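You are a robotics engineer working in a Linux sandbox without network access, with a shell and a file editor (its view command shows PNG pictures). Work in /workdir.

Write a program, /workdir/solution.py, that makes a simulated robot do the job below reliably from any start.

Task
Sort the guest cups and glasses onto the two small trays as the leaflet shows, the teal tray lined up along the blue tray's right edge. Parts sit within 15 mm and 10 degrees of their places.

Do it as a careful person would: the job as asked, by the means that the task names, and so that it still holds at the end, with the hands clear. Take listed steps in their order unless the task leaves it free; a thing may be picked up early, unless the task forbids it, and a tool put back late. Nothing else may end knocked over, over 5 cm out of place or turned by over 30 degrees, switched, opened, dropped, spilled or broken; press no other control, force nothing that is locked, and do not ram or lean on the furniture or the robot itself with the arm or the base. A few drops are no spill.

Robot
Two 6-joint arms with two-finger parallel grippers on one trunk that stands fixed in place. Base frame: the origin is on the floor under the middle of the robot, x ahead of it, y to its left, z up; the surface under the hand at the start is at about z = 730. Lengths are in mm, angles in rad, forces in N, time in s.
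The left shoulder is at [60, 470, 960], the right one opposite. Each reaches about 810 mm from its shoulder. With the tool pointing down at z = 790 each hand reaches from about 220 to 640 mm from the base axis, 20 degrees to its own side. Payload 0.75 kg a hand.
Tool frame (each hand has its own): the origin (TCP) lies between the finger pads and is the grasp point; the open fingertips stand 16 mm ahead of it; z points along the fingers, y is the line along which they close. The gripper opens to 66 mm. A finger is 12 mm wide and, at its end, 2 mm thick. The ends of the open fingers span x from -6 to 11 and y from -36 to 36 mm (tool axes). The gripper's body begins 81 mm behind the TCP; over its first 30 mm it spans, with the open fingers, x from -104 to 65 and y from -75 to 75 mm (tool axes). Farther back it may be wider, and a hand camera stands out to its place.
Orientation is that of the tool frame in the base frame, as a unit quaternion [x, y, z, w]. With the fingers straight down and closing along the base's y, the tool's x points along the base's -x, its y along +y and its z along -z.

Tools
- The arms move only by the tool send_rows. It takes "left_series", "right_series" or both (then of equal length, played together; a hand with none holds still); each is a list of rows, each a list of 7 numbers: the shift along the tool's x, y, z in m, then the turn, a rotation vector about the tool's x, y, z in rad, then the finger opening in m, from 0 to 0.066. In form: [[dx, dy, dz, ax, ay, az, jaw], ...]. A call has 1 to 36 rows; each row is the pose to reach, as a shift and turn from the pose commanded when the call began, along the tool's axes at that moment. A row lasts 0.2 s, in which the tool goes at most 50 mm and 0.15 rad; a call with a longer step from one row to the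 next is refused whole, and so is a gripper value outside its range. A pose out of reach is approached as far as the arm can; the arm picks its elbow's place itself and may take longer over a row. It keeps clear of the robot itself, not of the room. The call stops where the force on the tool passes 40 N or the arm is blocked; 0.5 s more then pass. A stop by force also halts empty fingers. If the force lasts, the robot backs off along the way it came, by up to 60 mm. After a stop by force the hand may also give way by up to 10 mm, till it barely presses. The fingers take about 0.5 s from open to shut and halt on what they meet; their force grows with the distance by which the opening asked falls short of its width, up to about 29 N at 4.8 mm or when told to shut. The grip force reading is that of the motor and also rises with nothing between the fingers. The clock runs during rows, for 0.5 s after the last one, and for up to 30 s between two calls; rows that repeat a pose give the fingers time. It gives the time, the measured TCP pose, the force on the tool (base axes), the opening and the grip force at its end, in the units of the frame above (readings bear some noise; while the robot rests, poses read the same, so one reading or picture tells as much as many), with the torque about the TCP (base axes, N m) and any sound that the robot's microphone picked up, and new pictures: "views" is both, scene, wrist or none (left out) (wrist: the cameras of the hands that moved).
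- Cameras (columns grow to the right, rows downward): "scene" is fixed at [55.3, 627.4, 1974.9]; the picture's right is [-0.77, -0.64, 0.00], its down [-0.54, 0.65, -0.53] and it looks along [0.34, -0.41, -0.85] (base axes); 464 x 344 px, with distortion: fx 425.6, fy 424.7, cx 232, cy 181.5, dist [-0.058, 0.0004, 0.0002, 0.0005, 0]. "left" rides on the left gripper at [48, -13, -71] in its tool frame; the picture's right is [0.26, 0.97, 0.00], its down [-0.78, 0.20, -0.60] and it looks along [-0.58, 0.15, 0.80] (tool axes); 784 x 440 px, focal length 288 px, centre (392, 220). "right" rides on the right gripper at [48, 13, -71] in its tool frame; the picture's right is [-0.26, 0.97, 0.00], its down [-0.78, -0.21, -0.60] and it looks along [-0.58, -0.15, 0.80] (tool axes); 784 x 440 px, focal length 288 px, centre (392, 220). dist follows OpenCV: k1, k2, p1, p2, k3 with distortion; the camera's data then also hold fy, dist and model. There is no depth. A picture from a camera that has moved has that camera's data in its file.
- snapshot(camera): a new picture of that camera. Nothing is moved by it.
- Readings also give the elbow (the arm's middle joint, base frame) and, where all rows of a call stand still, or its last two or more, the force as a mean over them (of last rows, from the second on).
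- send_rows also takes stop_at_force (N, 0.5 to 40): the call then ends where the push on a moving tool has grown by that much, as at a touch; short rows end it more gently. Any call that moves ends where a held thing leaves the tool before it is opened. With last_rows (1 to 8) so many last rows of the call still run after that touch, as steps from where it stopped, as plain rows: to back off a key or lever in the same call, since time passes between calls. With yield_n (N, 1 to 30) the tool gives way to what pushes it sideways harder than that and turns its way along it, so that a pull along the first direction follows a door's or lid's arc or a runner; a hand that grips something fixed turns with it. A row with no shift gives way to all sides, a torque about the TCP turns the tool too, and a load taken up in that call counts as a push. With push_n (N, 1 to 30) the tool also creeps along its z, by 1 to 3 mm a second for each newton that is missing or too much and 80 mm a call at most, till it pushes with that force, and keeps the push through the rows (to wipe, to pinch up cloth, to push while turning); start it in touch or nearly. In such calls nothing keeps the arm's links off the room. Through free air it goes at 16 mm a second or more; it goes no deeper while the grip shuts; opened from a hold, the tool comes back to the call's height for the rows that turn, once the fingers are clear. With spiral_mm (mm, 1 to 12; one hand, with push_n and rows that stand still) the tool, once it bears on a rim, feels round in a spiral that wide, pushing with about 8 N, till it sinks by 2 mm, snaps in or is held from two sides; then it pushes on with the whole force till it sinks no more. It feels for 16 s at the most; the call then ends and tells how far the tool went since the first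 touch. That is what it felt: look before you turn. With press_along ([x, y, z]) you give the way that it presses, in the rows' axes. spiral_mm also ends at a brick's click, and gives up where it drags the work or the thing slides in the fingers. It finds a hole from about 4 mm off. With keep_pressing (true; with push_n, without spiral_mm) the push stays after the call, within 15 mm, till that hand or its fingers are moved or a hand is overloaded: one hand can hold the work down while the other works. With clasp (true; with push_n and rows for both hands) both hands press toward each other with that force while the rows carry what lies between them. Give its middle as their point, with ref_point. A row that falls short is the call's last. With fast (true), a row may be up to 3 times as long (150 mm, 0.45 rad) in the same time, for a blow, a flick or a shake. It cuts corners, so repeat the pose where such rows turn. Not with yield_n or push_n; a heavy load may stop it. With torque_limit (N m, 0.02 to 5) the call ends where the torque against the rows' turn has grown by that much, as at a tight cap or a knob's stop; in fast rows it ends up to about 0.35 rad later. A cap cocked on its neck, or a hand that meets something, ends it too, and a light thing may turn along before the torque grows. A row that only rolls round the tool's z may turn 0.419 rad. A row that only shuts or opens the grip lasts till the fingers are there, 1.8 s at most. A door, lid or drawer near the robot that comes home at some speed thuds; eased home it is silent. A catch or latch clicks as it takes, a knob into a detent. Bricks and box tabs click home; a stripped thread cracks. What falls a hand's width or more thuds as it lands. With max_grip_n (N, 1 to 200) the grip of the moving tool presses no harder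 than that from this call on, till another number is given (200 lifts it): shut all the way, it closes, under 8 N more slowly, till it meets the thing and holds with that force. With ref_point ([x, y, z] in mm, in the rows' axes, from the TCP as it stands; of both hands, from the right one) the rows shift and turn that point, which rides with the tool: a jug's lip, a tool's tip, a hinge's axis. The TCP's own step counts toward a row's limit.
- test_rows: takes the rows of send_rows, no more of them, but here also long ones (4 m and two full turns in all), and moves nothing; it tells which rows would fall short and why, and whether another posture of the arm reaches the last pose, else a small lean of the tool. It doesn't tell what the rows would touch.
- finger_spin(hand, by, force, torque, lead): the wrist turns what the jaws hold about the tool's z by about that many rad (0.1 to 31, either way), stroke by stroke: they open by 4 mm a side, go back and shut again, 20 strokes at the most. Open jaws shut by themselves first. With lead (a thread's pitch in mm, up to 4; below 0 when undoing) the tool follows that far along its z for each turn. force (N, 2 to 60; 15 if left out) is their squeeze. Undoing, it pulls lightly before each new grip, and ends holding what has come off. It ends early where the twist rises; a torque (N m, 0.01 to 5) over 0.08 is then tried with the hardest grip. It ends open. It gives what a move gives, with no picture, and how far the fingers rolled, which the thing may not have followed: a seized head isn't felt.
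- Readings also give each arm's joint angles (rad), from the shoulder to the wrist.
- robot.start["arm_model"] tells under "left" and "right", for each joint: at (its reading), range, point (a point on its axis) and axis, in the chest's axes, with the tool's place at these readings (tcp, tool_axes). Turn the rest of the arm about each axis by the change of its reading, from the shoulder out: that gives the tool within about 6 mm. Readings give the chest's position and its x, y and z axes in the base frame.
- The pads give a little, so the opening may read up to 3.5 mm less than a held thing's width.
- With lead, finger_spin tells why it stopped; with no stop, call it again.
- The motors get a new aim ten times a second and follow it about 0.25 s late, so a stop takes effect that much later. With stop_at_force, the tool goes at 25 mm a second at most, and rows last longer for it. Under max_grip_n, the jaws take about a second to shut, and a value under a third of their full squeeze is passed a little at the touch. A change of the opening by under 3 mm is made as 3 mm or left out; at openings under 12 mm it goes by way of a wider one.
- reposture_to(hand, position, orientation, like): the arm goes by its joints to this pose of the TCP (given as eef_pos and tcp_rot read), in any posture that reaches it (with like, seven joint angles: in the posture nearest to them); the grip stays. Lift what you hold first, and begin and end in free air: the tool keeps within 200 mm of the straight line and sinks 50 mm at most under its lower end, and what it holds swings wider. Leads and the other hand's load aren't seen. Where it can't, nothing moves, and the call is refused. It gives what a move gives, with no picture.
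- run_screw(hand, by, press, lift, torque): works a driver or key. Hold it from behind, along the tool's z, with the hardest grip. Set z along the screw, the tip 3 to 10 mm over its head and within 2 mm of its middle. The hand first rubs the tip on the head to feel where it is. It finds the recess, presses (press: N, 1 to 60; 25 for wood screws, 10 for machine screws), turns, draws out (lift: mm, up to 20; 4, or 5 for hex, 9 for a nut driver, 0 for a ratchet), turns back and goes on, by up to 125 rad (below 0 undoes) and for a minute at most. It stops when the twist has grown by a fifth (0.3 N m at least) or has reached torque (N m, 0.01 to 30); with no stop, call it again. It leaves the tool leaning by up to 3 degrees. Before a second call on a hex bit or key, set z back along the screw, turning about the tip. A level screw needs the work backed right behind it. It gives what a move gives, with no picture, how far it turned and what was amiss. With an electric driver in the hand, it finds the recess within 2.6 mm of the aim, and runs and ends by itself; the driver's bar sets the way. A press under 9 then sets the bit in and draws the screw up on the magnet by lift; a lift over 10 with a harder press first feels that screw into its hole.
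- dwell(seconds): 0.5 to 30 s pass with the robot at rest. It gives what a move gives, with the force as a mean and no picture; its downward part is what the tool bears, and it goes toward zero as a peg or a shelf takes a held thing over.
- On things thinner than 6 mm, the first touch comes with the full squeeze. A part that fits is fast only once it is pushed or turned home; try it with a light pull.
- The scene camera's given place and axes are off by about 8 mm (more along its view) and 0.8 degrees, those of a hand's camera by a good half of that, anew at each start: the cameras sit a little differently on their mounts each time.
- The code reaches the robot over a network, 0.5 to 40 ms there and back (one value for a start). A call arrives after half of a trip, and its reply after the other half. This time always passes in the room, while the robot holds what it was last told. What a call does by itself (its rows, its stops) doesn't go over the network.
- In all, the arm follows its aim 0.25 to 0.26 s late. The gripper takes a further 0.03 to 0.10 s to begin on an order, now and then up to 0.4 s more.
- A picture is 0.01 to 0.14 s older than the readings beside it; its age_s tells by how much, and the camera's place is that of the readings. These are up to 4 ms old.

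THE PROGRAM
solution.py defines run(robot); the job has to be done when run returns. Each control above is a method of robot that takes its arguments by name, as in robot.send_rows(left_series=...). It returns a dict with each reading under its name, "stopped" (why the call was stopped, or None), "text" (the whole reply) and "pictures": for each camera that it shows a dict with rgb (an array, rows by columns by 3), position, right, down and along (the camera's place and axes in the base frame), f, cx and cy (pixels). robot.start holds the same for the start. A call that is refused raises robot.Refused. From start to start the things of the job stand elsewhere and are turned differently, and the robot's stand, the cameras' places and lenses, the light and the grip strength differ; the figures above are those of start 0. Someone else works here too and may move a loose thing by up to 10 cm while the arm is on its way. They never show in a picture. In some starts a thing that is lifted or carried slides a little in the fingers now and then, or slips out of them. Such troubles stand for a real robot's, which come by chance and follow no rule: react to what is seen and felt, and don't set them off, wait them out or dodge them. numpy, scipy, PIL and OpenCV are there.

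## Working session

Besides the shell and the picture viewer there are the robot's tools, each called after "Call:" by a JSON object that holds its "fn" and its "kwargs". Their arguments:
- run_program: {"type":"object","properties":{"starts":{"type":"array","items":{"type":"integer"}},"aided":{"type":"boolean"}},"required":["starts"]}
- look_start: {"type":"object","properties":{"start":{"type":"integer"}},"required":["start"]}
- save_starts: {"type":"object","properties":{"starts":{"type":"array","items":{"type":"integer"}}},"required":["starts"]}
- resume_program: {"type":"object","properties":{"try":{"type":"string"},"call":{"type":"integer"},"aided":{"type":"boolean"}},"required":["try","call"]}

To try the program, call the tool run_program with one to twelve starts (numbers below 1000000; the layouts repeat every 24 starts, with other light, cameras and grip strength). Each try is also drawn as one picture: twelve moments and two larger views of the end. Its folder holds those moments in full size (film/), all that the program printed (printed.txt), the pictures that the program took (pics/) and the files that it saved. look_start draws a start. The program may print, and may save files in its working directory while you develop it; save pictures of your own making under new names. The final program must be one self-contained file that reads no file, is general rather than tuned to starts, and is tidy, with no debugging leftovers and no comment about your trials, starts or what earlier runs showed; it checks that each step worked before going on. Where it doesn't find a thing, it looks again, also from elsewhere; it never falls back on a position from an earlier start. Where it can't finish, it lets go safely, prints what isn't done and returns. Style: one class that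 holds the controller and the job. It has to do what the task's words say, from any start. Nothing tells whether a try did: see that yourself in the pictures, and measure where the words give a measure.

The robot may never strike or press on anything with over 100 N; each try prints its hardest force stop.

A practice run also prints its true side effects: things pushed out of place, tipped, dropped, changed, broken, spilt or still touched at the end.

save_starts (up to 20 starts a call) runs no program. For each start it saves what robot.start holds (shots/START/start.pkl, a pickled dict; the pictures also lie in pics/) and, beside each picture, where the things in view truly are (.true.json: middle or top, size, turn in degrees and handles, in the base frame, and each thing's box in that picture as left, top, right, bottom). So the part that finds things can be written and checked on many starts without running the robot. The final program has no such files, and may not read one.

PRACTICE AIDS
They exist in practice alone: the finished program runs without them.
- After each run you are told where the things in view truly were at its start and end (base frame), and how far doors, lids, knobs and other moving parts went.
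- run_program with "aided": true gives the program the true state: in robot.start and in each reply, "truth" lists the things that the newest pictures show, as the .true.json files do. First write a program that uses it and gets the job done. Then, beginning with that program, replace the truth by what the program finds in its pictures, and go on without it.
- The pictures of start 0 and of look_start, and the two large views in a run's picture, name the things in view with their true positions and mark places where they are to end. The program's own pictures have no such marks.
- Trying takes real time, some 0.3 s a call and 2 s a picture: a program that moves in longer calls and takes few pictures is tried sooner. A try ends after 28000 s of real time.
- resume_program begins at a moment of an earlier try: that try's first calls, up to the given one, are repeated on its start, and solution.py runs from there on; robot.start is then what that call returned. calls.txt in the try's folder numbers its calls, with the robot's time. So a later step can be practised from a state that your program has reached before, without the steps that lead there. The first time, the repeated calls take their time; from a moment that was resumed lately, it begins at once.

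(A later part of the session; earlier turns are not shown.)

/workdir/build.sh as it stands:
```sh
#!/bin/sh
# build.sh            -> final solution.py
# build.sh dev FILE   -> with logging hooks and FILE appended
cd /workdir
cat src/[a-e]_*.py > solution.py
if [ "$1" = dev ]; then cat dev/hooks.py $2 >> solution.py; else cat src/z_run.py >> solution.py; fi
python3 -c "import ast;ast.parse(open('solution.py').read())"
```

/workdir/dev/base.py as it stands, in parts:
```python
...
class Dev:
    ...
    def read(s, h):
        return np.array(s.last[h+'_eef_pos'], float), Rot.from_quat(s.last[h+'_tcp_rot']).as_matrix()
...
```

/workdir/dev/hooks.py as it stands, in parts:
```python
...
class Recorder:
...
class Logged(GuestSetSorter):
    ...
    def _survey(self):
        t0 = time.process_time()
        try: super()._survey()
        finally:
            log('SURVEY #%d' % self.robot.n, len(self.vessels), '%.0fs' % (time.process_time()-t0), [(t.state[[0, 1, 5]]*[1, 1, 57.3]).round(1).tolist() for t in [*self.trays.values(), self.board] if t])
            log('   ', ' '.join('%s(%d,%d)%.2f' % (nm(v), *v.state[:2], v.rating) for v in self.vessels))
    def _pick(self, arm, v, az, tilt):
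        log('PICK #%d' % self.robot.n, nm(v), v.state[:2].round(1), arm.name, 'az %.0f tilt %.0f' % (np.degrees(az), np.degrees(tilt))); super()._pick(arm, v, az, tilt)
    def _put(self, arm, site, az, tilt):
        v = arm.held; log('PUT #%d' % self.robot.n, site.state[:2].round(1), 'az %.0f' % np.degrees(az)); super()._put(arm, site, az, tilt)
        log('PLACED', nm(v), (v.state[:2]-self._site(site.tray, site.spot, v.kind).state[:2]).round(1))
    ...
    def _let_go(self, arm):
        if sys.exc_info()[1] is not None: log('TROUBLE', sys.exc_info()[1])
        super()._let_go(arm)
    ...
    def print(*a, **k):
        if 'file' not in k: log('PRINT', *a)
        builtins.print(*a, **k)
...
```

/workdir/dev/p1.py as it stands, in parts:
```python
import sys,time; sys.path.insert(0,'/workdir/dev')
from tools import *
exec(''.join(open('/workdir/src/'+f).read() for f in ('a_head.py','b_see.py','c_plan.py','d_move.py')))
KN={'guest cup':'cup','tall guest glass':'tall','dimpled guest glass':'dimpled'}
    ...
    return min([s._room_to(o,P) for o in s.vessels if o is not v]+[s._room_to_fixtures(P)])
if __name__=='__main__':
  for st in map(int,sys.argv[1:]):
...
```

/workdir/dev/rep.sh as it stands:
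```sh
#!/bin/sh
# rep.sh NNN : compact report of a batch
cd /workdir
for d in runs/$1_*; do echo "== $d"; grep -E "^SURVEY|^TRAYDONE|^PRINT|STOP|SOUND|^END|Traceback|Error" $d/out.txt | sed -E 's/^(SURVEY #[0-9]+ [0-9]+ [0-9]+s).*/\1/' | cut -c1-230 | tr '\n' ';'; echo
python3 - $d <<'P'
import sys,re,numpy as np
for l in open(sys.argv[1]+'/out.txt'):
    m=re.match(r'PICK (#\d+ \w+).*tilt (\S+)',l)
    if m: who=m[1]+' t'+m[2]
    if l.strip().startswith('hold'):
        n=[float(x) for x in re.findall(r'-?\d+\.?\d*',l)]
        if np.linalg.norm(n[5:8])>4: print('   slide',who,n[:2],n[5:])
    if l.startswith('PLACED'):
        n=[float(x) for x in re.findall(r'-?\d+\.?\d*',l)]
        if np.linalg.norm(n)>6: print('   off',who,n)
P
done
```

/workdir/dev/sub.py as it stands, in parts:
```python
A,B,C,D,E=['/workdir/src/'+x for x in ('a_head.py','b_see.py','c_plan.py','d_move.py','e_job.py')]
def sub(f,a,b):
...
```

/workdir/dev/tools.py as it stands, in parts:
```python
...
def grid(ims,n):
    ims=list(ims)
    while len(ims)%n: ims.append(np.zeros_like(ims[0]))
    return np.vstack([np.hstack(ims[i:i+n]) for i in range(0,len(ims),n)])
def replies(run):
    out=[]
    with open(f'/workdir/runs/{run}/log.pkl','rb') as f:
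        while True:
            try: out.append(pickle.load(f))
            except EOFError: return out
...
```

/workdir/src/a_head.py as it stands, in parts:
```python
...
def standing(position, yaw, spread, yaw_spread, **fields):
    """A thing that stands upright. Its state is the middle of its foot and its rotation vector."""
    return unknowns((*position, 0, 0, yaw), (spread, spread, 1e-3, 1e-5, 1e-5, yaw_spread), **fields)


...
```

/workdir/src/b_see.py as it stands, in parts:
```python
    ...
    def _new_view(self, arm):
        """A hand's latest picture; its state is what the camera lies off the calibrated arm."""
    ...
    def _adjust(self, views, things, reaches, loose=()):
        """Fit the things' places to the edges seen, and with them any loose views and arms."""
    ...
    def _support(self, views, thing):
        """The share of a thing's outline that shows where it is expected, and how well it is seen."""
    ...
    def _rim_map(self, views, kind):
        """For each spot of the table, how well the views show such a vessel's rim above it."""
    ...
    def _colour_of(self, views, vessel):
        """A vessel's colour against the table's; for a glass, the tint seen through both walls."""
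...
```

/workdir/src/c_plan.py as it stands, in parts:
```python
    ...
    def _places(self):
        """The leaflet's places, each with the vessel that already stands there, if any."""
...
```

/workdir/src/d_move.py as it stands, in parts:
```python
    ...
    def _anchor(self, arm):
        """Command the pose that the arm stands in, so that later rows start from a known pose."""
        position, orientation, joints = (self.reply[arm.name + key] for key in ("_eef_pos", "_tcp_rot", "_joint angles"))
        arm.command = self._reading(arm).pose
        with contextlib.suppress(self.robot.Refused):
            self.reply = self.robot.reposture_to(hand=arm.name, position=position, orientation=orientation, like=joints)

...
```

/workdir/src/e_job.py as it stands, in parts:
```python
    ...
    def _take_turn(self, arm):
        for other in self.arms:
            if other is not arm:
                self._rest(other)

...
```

```bash
cd /workdir; dev/rep.sh 012 | sed 's/TRAYDONE misfit \([0-9.]*\)[^;]*;/TRAY \1;/g; s/SURVEY/S/g'; grep -B7 "PRINT" runs/012_start51/out.txt runs/012_start58/out.txt -h | cut -c1-150; grep -A1 "^SURVEY" runs/012_start58/out.txt | grep -o "greyC([0-9,-]*)" | tr '\n' ' '; grep "^SURVEY" runs/012_start51/out.txt
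```

```text
== runs/012_start37
S #11 16 9s;TRAY 3.3;S #241 16 9s;END real 499 s, t 635, n 243 tray [ 1.4 -3. ] -0.7 errs [3.6 3.1 3.  2.8];
== runs/012_start39
S #11 16 10s;TRAY 4.6;S #243 16 9s;END real 480 s, t 654, n 245 tray [ 1.1 -2. ] -1.2 errs [4.5 3.4 3.3 2.7];
== runs/012_start45
S #11 16 10s;TRAY 2.6;S #240 16 8s;END real 482 s, t 637, n 242 tray [0.6 0.5] -0.4 errs [4.3 3.4 2.9 2.6];
   slide #175 pinkD t0 [0.93, 0.73] [0.8, -0.1, 9.0, 0.3, -0.6, 0.0]
== runs/012_start49
S #11 16 9s;TRAY 3.5;S #257 16 10s;END real 525 s, t 704, n 259 tray [1.8 0.3] -0.6 errs [4.  3.7 3.6 3.2];
== runs/012_start51
S #11 16 10s;TRAY 10.1;PRINT Looking again: the teal tray is not where it was;S #38 16 9s;TRAY 4.0;S #289 15 25s;END real 616 s, t 778, n 291 tray [ 1.7 -0.9] -1.0 errs [999.    4.3   3.4   3. ];
   slide #205 blueC t50 [0.71, 0.05] [3.2, 0.0, 5.1, -0.0, 0.5, 0.1]
== runs/012_start52
S #11 16 10s;TRAY 4.4;S #255 16 8s;END real 494 s, t 678, n 257 tray [ 1.6 -1.2] -0.7 errs [5.3 4.6 4.2 4. ];
== runs/012_start53
S #11 16 10s;TRAY 4.0;S #264 16 9s;END real 521 s, t 696, n 266 tray [ 1.8 -1.4] -0.9 errs [4.3 3.6 3.4 2.9];
== runs/012_start55
S #11 16 10s;TRAY 6.7;S #248 16 9s;END real 486 s, t 654, n 250 tray [ 2.6 -2.7] -1.4 errs [5.  4.  3.7 3.6];
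== runs/012_start57
S #11 16 10s;TRAY 2.2;S #260 16 9s;END real 524 s, t 693, n 262 tray [ 0.7 -1.2] -0.7 errs [5.1 4.3 3.7 3.5];
== runs/012_start58
S #11 16 10s;TRAY 4.1;PRINT Looking again: the grey cup is not where it was;S #98 16 9s;S #254 16 9s;END real 518 s, t 680, n 256 tray [ 1.9 -1.5] -0.9 errs [3.  2.8 2.7 2.7];
   slide #196 blueD t50 [0.65, 0.45] [5.7, -0.1, 2.9, 0.1, -1.1, -0.2]
TRAYDONE misfit 10.1 hold [-122.2    0.9   23.9] goal [-0.8  4.8] 2.0
TRAY #23 misfit 10.1
  #24 t69 l [ 290  370 1000] err [ 1.  -1.5  1.4] [ 0.1 -0.3 -0.6] F [ 4 -1  2] w 66.0
  #25 t72 r [ 430 -131  883] err [-0.7 -0.4  1.1] [ 0.   0.1 -0.1] F [-8 -7 -2] w 35.9
     see [ 0.4 -0.  -0.5] [-0.1 -0.  -0.1] *tealTy 0.87/0.37 d0.6
  #26 t74 r [ 429 -130  788] err [-1.1 -0.7 -1. ] [-0.1  0.3  0.2] F [-6 -4 -1] w 35.9
     see [0. 0. 0.] [0. 0. 0.] *tealTy 0.00/0.25 d0.6
PRINT Looking again: the teal tray is not where it was
--
     see [-0.1  0.5 -1.3] [-0.1 -0.1 -0. ] *cleaT 0.95/1.00 d1.6
PLACED cleaT [-0.2  0.7]
PICK #84 greyC [469.7 325.3] left az -20 tilt 12
  #85 t227 l [448 333 875] err [ 0.6 -0.2 -0.2] [-0.2 -0.1 -0.1] F [ 2 -1 -2] w 65.9
     see [-0.5 -0.  -0.4] [-0.1  0.1 -0.1] *greyC 0.59/1.00 d0.7
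  #86 t230 l [469 325 830] err [ 0.9  0.3 -0.1] [-0.1 -0.3  0.3] F [ 5 -1 -1] w 65.9
     see [-0.6 -0.1 -0.4] [-0.1  0.3 -0.1] *greyC 0.00/1.00 d0.4
PRINT Looking again: the grey cup is not where it was
greyC(469,324) greyC(549,340) greyC(587,204) SURVEY #11 16 10s [[545.3, 113.5, 1.3], [542.2, -160.2, -9.1], [769.0, 16.6, 5.2]]
SURVEY #38 16 9s [[545.8, 113.4, 1.3], [499.7, -205.7, -0.9], [769.0, 16.6, 5.2]]
SURVEY #289 15 25s [[549.0, 111.9, 1.1], [555.4, -129.9, 0.1], [769.0, 16.6, 5.2]]
```

```bash
cd /workdir && cat >> dev/hooks.py <<'EOF'
def warm(robot, old):
    """dev: a sorter calibrated from an earlier log, going on live from robot.start"""
    global RESUME
    RESUME = (old, 11); r = Recorder(robot); s = Logged(r)
    for arm in s.arms: s._anchor(arm)
    s._survey(); s.reply = robot.start
    for arm in s.arms: arm.lag[:] = 0; s._anchor(arm)
    return s
EOF
cat > dev/x3.py <<'EOF'
def run(robot):
    s = warm(robot, '011_start39')
    for arm in s.arms: s._let_go(arm)
    s._survey()
    v = [v for v in s.vessels if v.colour == 'orange'][0]; p = [p for p in s._places() if p.colour == 'orange'][0]
    #DEEP
    arm = s.arms[1]; s._take_turn(arm)
    try:
        s._pick(arm, v, math.radians(20), math.radians(50)); s._put(arm, p, math.radians(-10), math.radians(50))
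    except RuntimeError as e: print(e)
EOF
./build.sh dev dev/x3.py
```

```text
(no output)
```

Call:
{"fn": "resume_program", "kwargs": {"try": "011_start39", "call": 84}}

```text
start 39: the program ran to its end; ended at 304 s after 26 calls; force stops 0; side effects: none; picture: runs/013_start39/film.png
truly, at the start (base frame, mm): small tray middle [512.0, 121.0, 739.0], turned -91.0 degrees; small tray middle [515.0, -159.0, 739.0], turned -99.0 degrees; guest cup middle [478.0, 324.0, 766.0], turned -39.0 degrees; guest cup middle [427.0, 420.0, 766.0], turned 93.0 degrees; guest cup middle [597.0, -353.0, 766.0], turned 41.0 degrees; guest cup middle [547.0, 502.0, 766.0], turned -108.0 degrees; guest cup middle [692.0, 290.0, 766.0], turned 74.0 degrees; guest cup middle [415.0, -415.0, 766.0], turned 132.0 degrees; tall guest glass middle [602.0, 422.0, 780.0], turned 89.0 degrees; tall guest glass middle [507.0, -352.0, 780.0], turned 131.0 degrees; tall guest glass middle [603.0, -436.0, 780.0], turned -171.0 degrees; dimpled guest glass middle [311.0, -350.0, 758.0], turned 174.0 degrees; dimpled guest glass middle [510.0, 412.0, 758.0], turned 37.0 degrees; dimpled guest glass middle [800.0, -389.0, 758.0], turned 79.0 degrees; dimpled guest glass middle [762.0, -252.0, 758.0], turned -164.0 degrees; dimpled guest glass middle [595.0, 320.0, 758.0], turned 50.0 degrees
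truly, at the end (base frame, mm): small tray middle [512.0, 121.0, 739.0], turned -91.0 degrees; small tray middle [510.0, -122.0, 739.0], turned -92.0 degrees; guest cup middle [594.0, 193.0, 770.0], turned -69.0 degrees; guest cup middle [593.0, 119.0, 770.0], turned 53.0 degrees; guest cup middle [597.0, -353.0, 766.0], turned 41.0 degrees; guest cup middle [547.0, 502.0, 766.0], turned -108.0 degrees; guest cup middle [692.0, 290.0, 766.0], turned 74.0 degrees; guest cup middle [433.0, 122.0, 770.0], turned -113.0 degrees; tall guest glass middle [591.0, 44.0, 784.0], turned 29.0 degrees; tall guest glass middle [507.0, -352.0, 780.0], turned 131.0 degrees; tall guest glass middle [603.0, -436.0, 780.0], turned -171.0 degrees; dimpled guest glass middle [311.0, -350.0, 758.0], turned 174.0 degrees; dimpled guest glass middle [510.0, 412.0, 758.0], turned 37.0 degrees; dimpled guest glass middle [800.0, -389.0, 758.0], turned 79.0 degrees; dimpled guest glass middle [511.0, -120.0, 762.0], turned 163.0 degrees; dimpled guest glass middle [595.0, 320.0, 758.0], turned 50.0 degrees
```

```bash
cd /workdir && sed -n '/^PICK/,$p' runs/013_start39/out.txt | grep -E "hold|grip|PLACED|STOP" | cut -c1-150; sed -i 's/    #DEEP/    GRIPS[7, 1:3] = 7, 7.66/' dev/x3.py; ./build.sh dev dev/x3.py
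```

```text
  #30 grip 0 -> 50.0 15.5 [ 763.6 -257.5  775.1]
     hold 0.23/0.26 rim [-11.9  -0.3  -2.8] d [0. 0. 0.] dturn [0. 0. 0.]
     hold 0.81/0.16 rim [-1.9 -1.7  5.2] d [10.  -1.5  8.1] dturn [-0.9 -0.4  1. ]
     hold 0.73/0.13 rim [-1.4 -1.2  3. ] d [ 0.5  0.5 -2.2] dturn [-0.1 -1.8  0.2]
  #35 grip 66.0 -> 66.1 0.1 [ 514.4 -121.2  792.2]
PLACED oranD [0.6 1.6]
```

Call:
{"fn": "resume_program", "kwargs": {"try": "011_start39", "call": 84}}

```text
start 39: the program ran to its end; ended at 298 s after 25 calls; force stops 0; side effects: none; picture: runs/014_start39/film.png
truly, at the start (base frame, mm): small tray middle [512.0, 121.0, 739.0], turned -91.0 degrees; small tray middle [515.0, -159.0, 739.0], turned -99.0 degrees; guest cup middle [478.0, 324.0, 766.0], turned -39.0 degrees; guest cup middle [427.0, 420.0, 766.0], turned 93.0 degrees; guest cup middle [597.0, -353.0, 766.0], turned 41.0 degrees; guest cup middle [547.0, 502.0, 766.0], turned -108.0 degrees; guest cup middle [692.0, 290.0, 766.0], turned 74.0 degrees; guest cup middle [415.0, -415.0, 766.0], turned 132.0 degrees; tall guest glass middle [602.0, 422.0, 780.0], turned 89.0 degrees; tall guest glass middle [507.0, -352.0, 780.0], turned 131.0 degrees; tall guest glass middle [603.0, -436.0, 780.0], turned -171.0 degrees; dimpled guest glass middle [311.0, -350.0, 758.0], turned 174.0 degrees; dimpled guest glass middle [510.0, 412.0, 758.0], turned 37.0 degrees; dimpled guest glass middle [800.0, -389.0, 758.0], turned 79.0 degrees; dimpled guest glass middle [762.0, -252.0, 758.0], turned -164.0 degrees; dimpled guest glass middle [595.0, 320.0, 758.0], turned 50.0 degrees
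truly, at the end (base frame, mm): small tray middle [512.0, 121.0, 739.0], turned -91.0 degrees; small tray middle [510.0, -122.0, 739.0], turned -92.0 degrees; guest cup middle [594.0, 193.0, 770.0], turned -69.0 degrees; guest cup middle [593.0, 119.0, 770.0], turned 53.0 degrees; guest cup middle [597.0, -353.0, 766.0], turned 41.0 degrees; guest cup middle [547.0, 502.0, 766.0], turned -108.0 degrees; guest cup middle [692.0, 290.0, 766.0], turned 74.0 degrees; guest cup middle [433.0, 122.0, 770.0], turned -113.0 degrees; tall guest glass middle [591.0, 44.0, 784.0], turned 29.0 degrees; tall guest glass middle [507.0, -352.0, 780.0], turned 131.0 degrees; tall guest glass middle [603.0, -436.0, 780.0], turned -171.0 degrees; dimpled guest glass middle [311.0, -350.0, 758.0], turned 174.0 degrees; dimpled guest glass middle [510.0, 412.0, 758.0], turned 37.0 degrees; dimpled guest glass middle [800.0, -389.0, 758.0], turned 79.0 degrees; dimpled guest glass middle [510.0, -122.0, 762.0], turned 166.0 degrees; dimpled guest glass middle [595.0, 320.0, 758.0], turned 50.0 degrees
```

```bash
cd /workdir && sed -n '/^PICK/,$p' runs/014_start39/out.txt | grep -E "hold|grip|PLACED|STOP" | cut -c1-150; python3 -c "
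import sys; sys.path.insert(0,'dev')
from tools import *
ims=[]
for run in ('013_start39','014_start39'):
    L=replies(run); ids=[i for i,r in enumerate(L) if i>25 and r.get('pictures') and r['right_gripper_width']<55][:3]
    for i in ids:
        p=L[i]['pictures']['right']; im=np.ascontiguousarray(p['rgb'][40:340,170:630,::-1]); cv2.putText(im,str(i),(5,20),0,.7,(0,0,255),2); ims.append(im)
cv2.imwrite('v/a.png',grid(ims,3))
"
```

```text
  #29 grip 0 -> 51.1 15.3 [ 763.9 -256.4  783. ]
     hold 0.87/0.07 rim [-7.1 -0.5  4.7] d [-1.2 -0.2  2.2] dturn [-0.2  2.5  0.2]
     hold 0.97/0.00 rim [-7.4 -0.1  5. ] d [-0.3  0.5  0.4] dturn [ 0.3  0.5 -0.4]
     hold 0.90/0.00 rim [-7.2 -0.2  5.3] d [ 0.2 -0.1  0.3] dturn [-0.1  0.1  0.1]
  #34 grip 66.0 -> 66.1 0.1 [ 509.2 -121.   788.2]
PLACED oranD [0.3 0.3]
```

View /workdir/v/a.png

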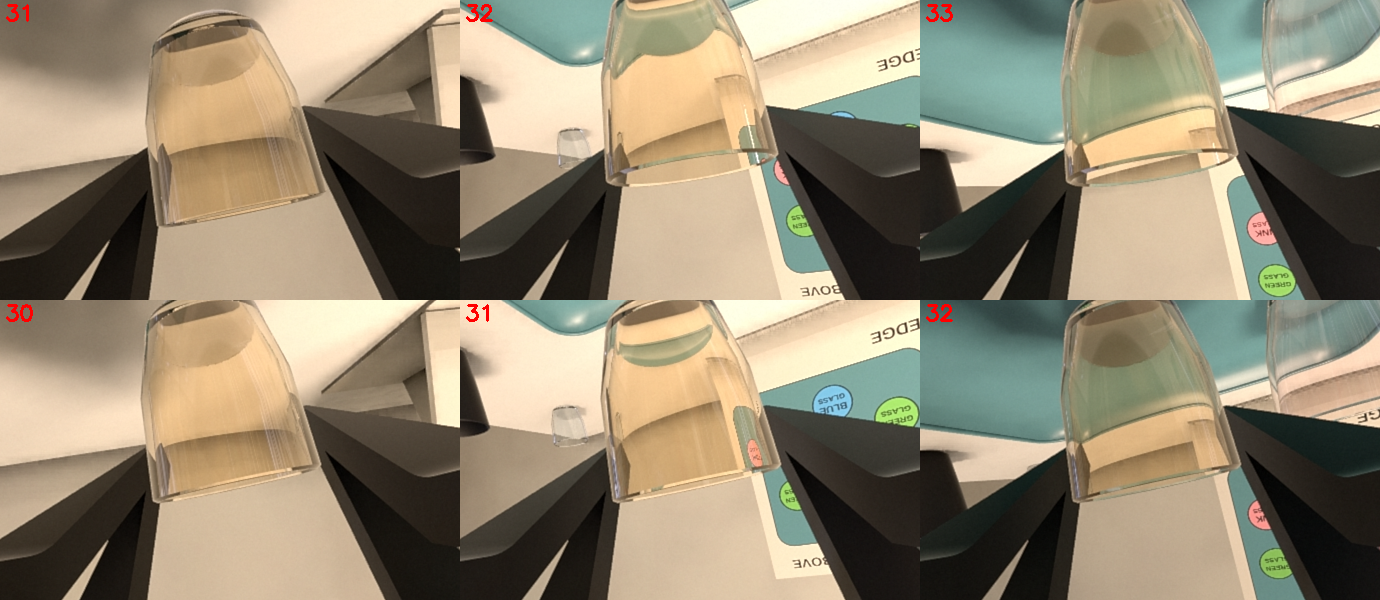

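```bash
cd /workdir && cat > dev/s1.py <<'EOF'
"""offline: re-run the last survey of a run without prior knowledge"""
import sys,re; sys.path.insert(0,'/workdir/dev')
from tools import *
exec(''.join(open('/workdir/src/'+f).read() for f in ('a_head.py','b_see.py','c_plan.py','d_move.py','e_job.py')))
np.set_printoptions(suppress=True,linewidth=200,precision=2)
def nm(t): return (t.colour or '?')[:4] + t.kind[0].upper()
class Off(GuestSetSorter):
    def _tour(s,stations):
        views=[]
        for r in s.feed[:len(stations)]:
            s.reply=r; views+=[s._new_view(a) for a in s.arms]
        s.feed=s.feed[len(stations):]; s.views+=views
        if not views: raise StopIteration
        return views
def surveys(L):
    out=[]; cur=[]
    for r in L[1:]+[{}]:
        if len(r.get('pictures') or {})==2: cur.append(r)
        elif cur and (r.get('pictures') or not r):
            if len(cur)>=9: out.append(cur[len(cur)%9:])
            cur=[]
    return out
def survey(s,feed):
    s.feed=feed; s.views=[]
    try: s._survey()
    except StopIteration: pass
def load(run):
    L=replies(run); s=Off(Record(start=L[0])); S=surveys(L); survey(s,S[0]); return s,S
if __name__=='__main__':
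  for run in sys.argv[1:]:
    s,S=load(run); s.vessels=[]; survey(s,S[-1])
    print(run,len(s.vessels),len(s.views),' '.join('%s%.2f'%(nm(v),v.rating) for v in s.vessels))
    for p in s._places():
        if not p.vessel:
            v=standing(p.state,0,4,1e-5,kind=p.kind,shape=p.shape,colour=p.colour); s._adjust(s.views,[v],(8,5,3)); sp,sc=s._rim_map(s.views,p.kind)
            print('   missing',nm(p),p.state.round(),v.state[:2].round(),s._support(s.views,v),sc[np.linalg.norm(sp-v.state[:2],axis=2)<4].max(),s._colour_of(s.views,v),[(nm(o),o.state[:2].round()) for o in s.vessels if math.dist(o.state[:2],p.state[:2])<45])
EOF
export OMP_NUM_THREADS=1; (python3 dev/s1.py 012_start51 012_start37 012_start39 012_start45 012_start49 > /tmp/o1 2>&1 &  python3 dev/s1.py 012_start52 012_start53 012_start55 012_start57 012_start58 >/tmp/o2 2>&1; wait); cat /tmp/o1 /tmp/o2; grep -A1 "^SURVEY #289" runs/012_start51/out.txt | tail -1
```

```text
012_start51 14 36 blueD0.75 pinkD0.75 pinkD0.70 greeD0.67 greeD0.61 cleaT0.61 blacC0.60 oranD0.60 greeC0.56 greyC0.55 blueC0.55 cleaT0.54 cleaT0.52 yellC0.45
   missing pinkC [469. 110. 734.] [472. 112.] (np.float64(0.4869633310393671), np.float64(6.525697858275985)) 0.5484230449459851 [ 0.3   0.   -0.38] []
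   missing blueD [ 639. -130.  734.] [ 640. -129.] (np.float64(0.906770066402761), np.float64(6.87589157401098)) 0.6277635838931109 None [('pinkD', array([ 640., -129.]))]
   missing blueD [ 473. -130.  734.] [ 474. -130.] (np.float64(0.9520182552849731), np.float64(7.276626960378654)) 0.6554072657436151 [-0.13  0.09  0.03] []
   missing pinkD [597. -56. 734.] [599. -52.] (np.float64(0.8474542437470726), np.float64(7.191751306991243)) 0.46218624348655535 None [('oranD', array([599., -52.]))]
   missing pinkD [ 514. -204.  734.] [ 515. -204.] (np.float64(0.8982704530681686), np.float64(7.352832230977069)) 0.6116454165609895 None [('blueD', array([ 515., -204.]))]
   missing greeD [ 598. -204.  734.] [ 600. -205.] (np.float64(0.9202362249255595), np.float64(7.6090940400147495)) 0.6297609546123228 None [('pinkD', array([ 600., -205.]))]
   missing oranD [ 556. -130.  734.] [ 557. -128.] (np.float64(0.8975858829171224), np.float64(7.467856801468504)) 0.5840058139035444 None [('greeD', array([ 557., -128.]))]
012_start37 14 18 blueD0.78 pinkD0.73 cleaT0.73 pinkD0.72 greeD0.71 blacC0.64 greeC0.63 greyC0.62 oranD0.61 blueC0.58 cleaT0.58 yellC0.58 pinkC0.50 cleaT0.48
   missing greeC [582. 114. 734.] [581. 112.] (np.float64(0.3840437851161747), np.float64(0.16308136628016381)) 0.6571990493866776 None [('blueC', array([585., 112.]))]
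   missing blueC [503. 126. 734.] [503. 125.] (np.float64(0.222221065323857), np.float64(0.19208448114439855)) 0.8762850455596822 None [('greeC', array([505., 124.]))]
   missing blueD [ 549. -129.  734.] [ 552. -127.] (np.float64(0.9514068207986646), np.float64(5.272437621555109)) 0.6364581693991659 None [('pinkD', array([ 552., -127.]))]
   missing blueD [ 386. -102.  734.] [ 386. -105.] (np.float64(0.9637678365890329), np.float64(3.4500010000000003)) 0.7868768989816175 [-0.15  0.05  0.06] []
   missing pinkD [521. -50. 734.] [523. -49.] (np.float64(0.8770978585218349), np.float64(3.587902379639036)) 0.5229591045285719 None [('oranD', array([523., -49.]))]
   missing pinkD [ 414. -182.  734.] [ 414. -183.] (np.float64(0.9908253244677709), np.float64(2.725001)) 0.7490958245487124 None [('blueD', array([ 414., -183.]))]
   missing greeD [ 497. -196.  734.] [ 495. -196.] (np.float64(0.9568166771094444), np.float64(3.9891583489920044)) 0.7205965501476925 [-0.18 -0.03 -0.01] []
   missing oranD [ 467. -116.  734.] [ 467. -114.] (np.float64(0.9511649492239137), np.float64(4.126671406241115)) 0.6881068444802897 None [('pinkD', array([ 467., -114.]))]
012_start39 15 18 blueD0.68 pinkD0.67 blacC0.66 cleaT0.64 pinkD0.64 cleaT0.63 greeD0.61 greeC0.60 greeD0.58 blueC0.58 oranD0.57 greyC0.57 yellC0.54 cleaT0.52 pinkC0.46
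   missing blueD [ 600. -126.  734.] [ 599. -126.] (np.float64(0.945741803135163), np.float64(4.0797661107398815)) 0.5790545282302303 None [('pinkD', array([ 599., -126.]))]
   missing blueD [ 434. -120.  734.] [ 435. -120.] (np.float64(0.9796168679110657), np.float64(4.153930483718449)) 0.7170409457386148 [-0.12  0.07  0.03] []
   missing pinkD [562. -51. 734.] [564. -51.] (np.float64(0.8737105434508329), np.float64(4.547286739099622)) 0.4676847275313585 None [('oranD', array([564., -51.]))]
   missing pinkD [ 473. -196.  734.] [ 475. -195.] (np.float64(0.9585582288297003), np.float64(3.7234482168103553)) 0.6688431919420021 None [('blueD', array([ 475., -195.]))]
   missing greeD [478. -48. 734.] [481. -50.] (np.float64(0.8477044014331431), np.float64(4.076060537518815)) 0.5658729120086237 None [('pinkD', array([481., -50.]))]
   missing oranD [ 517. -123.  734.] [ 517. -122.] (np.float64(0.9094660493234572), np.float64(5.634990368810896)) 0.5276718686177555 None [('greeD', array([ 517., -122.]))]
012_start45 15 18 blueD0.77 pinkD0.76 cleaT0.74 cleaT0.71 greeC0.68 greyC0.67 pinkD0.67 blacC0.63 greeD0.62 greeD0.59 blueC0.59 cleaT0.56 yellC0.56 oranD0.55 pinkC0.55
   missing blueD [ 433. -102.  734.] [ 434. -103.] (np.float64(0.9390334278405631), np.float64(4.322591831946376)) 0.6787210477063751 None [('pinkD', array([ 434., -103.]))]
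   missing pinkD [558. -27. 734.] [559. -28.] (np.float64(0.8583828924794493), np.float64(3.851901542991254)) 0.43007772986471565 None [('oranD', array([559., -28.]))]
   missing pinkD [ 475. -175.  734.] [ 476. -176.] (np.float64(0.9360948521784147), np.float64(4.329470309254283)) 0.6146104953507154 [-0.04  0.01  0.01] []
   missing greeD [474. -27. 734.] [476. -27.] (np.float64(0.8609226862677493), np.float64(4.033413417509631)) 0.5644416457690042 None [('pinkD', array([476., -27.]))]
   missing oranD [ 516. -101.  734.] [ 515. -100.] (np.float64(0.8660062305076021), np.float64(4.661240565567922)) 0.48643253794949576 None [('greeD', array([ 515., -100.]))]
012_start49 14 18 cleaT0.71 blueD0.68 greeD0.66 pinkD0.65 greyC0.64 blacC0.63 greeC0.63 pinkD0.63 cleaT0.63 blueC0.62 greeD0.61 oranD0.54 yellC0.53 pinkC0.38
   missing cleaT [491.  53. 734.] [492.  53.] (np.float64(0.8235157344020774), np.float64(3.226784230198422)) 0.4439780667449299 [-0.02  0.07 -0.04] []
   missing blueD [670. -99. 734.] [671. -98.] (np.float64(0.8838837373599865), np.float64(2.71669823944592)) 0.5506667010906133 None [('pinkD', array([671., -98.]))]
   missing blueD [ 504. -112.  734.] [ 505. -114.] (np.float64(0.8915550829290807), np.float64(4.713697540350779)) 0.5159021255441498 [-0.17  0.06 -0.06] []
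   missing pinkD [623. -29. 734.] [623. -28.] (np.float64(0.8229321011067648), np.float64(3.602280271789207)) 0.446286942937436 None [('greeD', array([623., -28.]))]
   missing greeD [539. -35. 734.] [541. -37.] (np.float64(0.7783617285815421), np.float64(3.495357093969365)) 0.4069300620243618 None [('oranD', array([541., -37.]))]
   missing oranD [ 587. -106.  734.] [ 589. -106.] (np.float64(0.904230461745171), np.float64(4.37529949742742)) 0.5184176162242852 None [('blueD', array([ 589., -106.]))]
012_start52 14 18 cleaT0.74 blueD0.74 cleaT0.73 pinkD0.68 pinkD0.65 blacC0.64 greyC0.64 greeC0.62 greeD0.61 blueC0.60 greeD0.60 yellC0.59 oranD0.57 pinkC0.45
   missing cleaT [431. 120. 734.] [433. 121.] (np.float64(0.8948631057855653), np.float64(3.7541331338560893)) 0.5957961846997174 [-0.    0.04 -0.04] []
   missing blueD [583. -60. 734.] [586. -63.] (np.float64(0.8927684491143473), np.float64(4.276638672436115)) 0.5257797602715625 None [('greeD', array([586., -63.]))]
   missing pinkD [548.  17. 734.] [552.  15.] (np.float64(0.8538587112489225), np.float64(4.0292174278861985)) 0.4090132547605906 None [('oranD', array([552.,  15.]))]
   missing pinkD [ 452. -123.  734.] [ 453. -125.] (np.float64(0.9393687936784846), np.float64(4.11378308519749)) 0.6127681713900789 [-0.14  0.04 -0.13] []
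   missing greeD [464.  24. 734.] [466.  23.] (np.float64(0.8725959027838134), np.float64(4.040850352633294)) 0.5297202053158211 None [('pinkD', array([466.,  23.]))]
   missing oranD [500. -53. 734.] [501. -53.] (np.float64(0.8851921299511124), np.float64(3.5327279221391334)) 0.4767344674421303 None [('pinkD', array([501., -53.]))]
012_start53 15 18 blueD0.70 greeD0.70 pinkD0.69 blacC0.68 pinkD0.68 cleaT0.67 greyC0.67 greeC0.65 cleaT0.65 blueC0.62 greeD0.58 yellC0.56 cleaT0.55 oranD0.48 pinkC0.37
   missing blueD [ 658. -105.  734.] [ 661. -105.] (np.float64(0.9149178706740636), np.float64(2.768115888268855)) 0.655223989287329 None [('greeD', array([ 661., -105.]))]
   missing blueD [ 492. -109.  734.] [ 491. -112.] (np.float64(0.943006187053258), np.float64(4.840338587243622)) 0.6450951213389008 [-0.18  0.07  0.06] []
   missing pinkD [615. -32. 734.] [615. -30.] (np.float64(0.8380491643089012), np.float64(3.9018079066706903)) 0.4802929201324315 None [('greeD', array([615., -30.]))]
   missing greeD [ 619. -180.  734.] [ 619. -181.] (np.float64(0.9243989952965422), np.float64(3.7814094747319844)) 0.6090207829677172 None [('blueD', array([ 619., -181.]))]
   missing greeD [531. -34. 734.] [534. -34.] (np.float64(0.8353367579040699), np.float64(3.7243802866039184)) 0.44570288073204034 None [('oranD', array([534., -34.]))]
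   missing oranD [ 575. -107.  734.] [ 578. -107.] (np.float64(0.8980830027471468), np.float64(4.448905411487689)) 0.6109030559259958 None [('pinkD', array([ 578., -107.]))]
012_start55 15 18 blueD0.70 blueD0.66 greeC0.65 pinkD0.64 greyC0.62 pinkD0.62 greeD0.61 blacC0.58 cleaT0.57 yellC0.57 greeD0.55 blueC0.54 oranD0.54 cleaT0.50 pinkC0.39
   missing greeC [634. 131. 734.] [632. 129.] (np.float64(0.4090877584826466), np.float64(0.10388111169581657)) 0.6202710778549247 None [('blueC', array([636., 127.]))]
   missing blacC [560. 211. 734.] [561. 209.] (0.0, 1e-06) 0.8967740731733995 None [('greeC', array([561., 209.]))]
   missing blueC [554. 138. 734.] [556. 140.] (np.float64(0.2807229973924334), np.float64(0.8981491534769463)) 0.8440970094963616 None [('blacC', array([557., 137.]))]
   missing cleaT [468.  70. 734.] [471.  69.] (np.float64(0.873101493864352), np.float64(3.45669754598857)) 0.5101296684690924 [-0.03  0.08 -0.08] []
   missing pinkD [587. -36. 734.] [588. -35.] (np.float64(0.8298941829285905), np.float64(4.371460159812918)) 0.42978968776148746 None [('oranD', array([588., -35.]))]
   missing greeD [ 571. -184.  734.] [ 572. -184.] (np.float64(0.9304337656591686), np.float64(4.502091524887978)) 0.5956044189777705 None [('pinkD', array([ 572., -184.]))]
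   missing oranD [ 537. -106.  734.] [ 538. -105.] (np.float64(0.8953664098848355), np.float64(5.313059269764469)) 0.5458590394993561 None [('greeD', array([ 538., -105.]))]
012_start57 14 18 pinkD0.73 pinkD0.69 greeD0.69 greeD0.69 cleaT0.69 blacC0.67 greeC0.67 greyC0.63 blueC0.57 cleaT0.57 oranD0.54 cleaT0.54 yellC0.53 pinkC0.34
   missing blueD [ 642. -126.  734.] [ 642. -123.] (np.float64(0.9140691602101781), np.float64(2.9269686211269264)) 0.6697805568417033 None [('greeD', array([ 642., -123.]))]
   missing blueD [ 476. -124.  734.] [ 476. -123.] (np.float64(0.935272672867733), np.float64(4.323775806334806)) 0.6291983783740116 [-0.17  0.06  0.02] []
   missing pinkD [601. -51. 734.] [604. -51.] (np.float64(0.8820696217208994), np.float64(3.648928639115162)) 0.5809335849787239 None [('greeD', array([604., -51.]))]
   missing pinkD [ 516. -199.  734.] [ 516. -199.] (np.float64(0.9414176863723914), np.float64(4.275009865987322)) 0.6538745449047642 [-0.11  0.04 -0.16] []
   missing greeD [ 600. -199.  734.] [ 604. -200.] (np.float64(0.9130611365411988), np.float64(3.904593878656955)) 0.6315532670212113 None [('pinkD', array([ 604., -200.]))]
   missing greeD [517. -51. 734.] [518. -50.] (np.float64(0.8164115830418032), np.float64(3.015448858396895)) 0.4681502620815103 None [('oranD', array([517., -50.]))]
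   missing oranD [ 559. -125.  734.] [ 558. -124.] (np.float64(0.9047494275586474), np.float64(4.377452863739384)) 0.6137537614817427 None [('pinkD', array([ 558., -124.]))]
012_start58 14 18 blueD0.78 pinkD0.68 pinkD0.68 greeD0.68 greeD0.65 yellC0.64 greyC0.60 greeC0.59 cleaT0.59 blueC0.59 cleaT0.59 blacC0.58 oranD0.52 pinkC0.50
   missing greeC [579. 133. 734.] [579. 133.] (np.float64(0.0), np.float64(0.18604751162790698)) 0.7988384626342393 None [('blueC', array([582., 133.]))]
   missing blueC [500. 139. 734.] [500. 139.] (0.0, 1e-06) 0.851575564133784 None [('greeC', array([501., 138.]))]
   missing cleaT [414.  72. 734.] [416.  74.] (np.float64(0.8895746991541711), np.float64(3.9034560288546327)) 0.6176055706650618 [-0.03  0.09  0.04] []
   missing blueD [ 563. -111.  734.] [ 564. -113.] (np.float64(0.898112019015976), np.float64(4.799495047083017)) 0.6098411057543621 None [('pinkD', array([ 564., -113.]))]
   missing blueD [398. -94. 734.] [398. -93.] (np.float64(0.9762917953546005), np.float64(3.163503990360301)) 0.6853180415091324 [-0.18  0.07  0.04] []
   missing pinkD [530. -33. 734.] [531. -34.] (np.float64(0.8655332618741516), np.float64(3.382332932472197)) 0.39445848591803356 None [('oranD', array([531., -34.]))]
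   missing pinkD [ 431. -172.  734.] [ 432. -173.] (np.float64(0.9622126941128205), np.float64(3.3080156699504375)) 0.6797436473787646 None [('blueD', array([ 432., -173.]))]
   missing oranD [ 481. -102.  734.] [ 481. -102.] (np.float64(0.9217744079722487), np.float64(4.3912277438791705)) 0.6661556215196751 None [('pinkD', array([ 481., -102.]))]
    blueD(473,-129)0.78 pinkD(515,-204)0.74 greeD(599,-204)0.74 blueD(639,-128)0.69 oranD(556,-128)0.67 blacC(549,185)0.63 greeD(514,-56)0.61 cleaT(472,38)0.60 pinkD(598,-51)0.59 cleaT(631,41)0.55 greyC(629,188)0.55 blueC(550,109)0.55 greeC(631,112)0.55 cleaT(550,39)0.51 yellC(469,183)0.45
```

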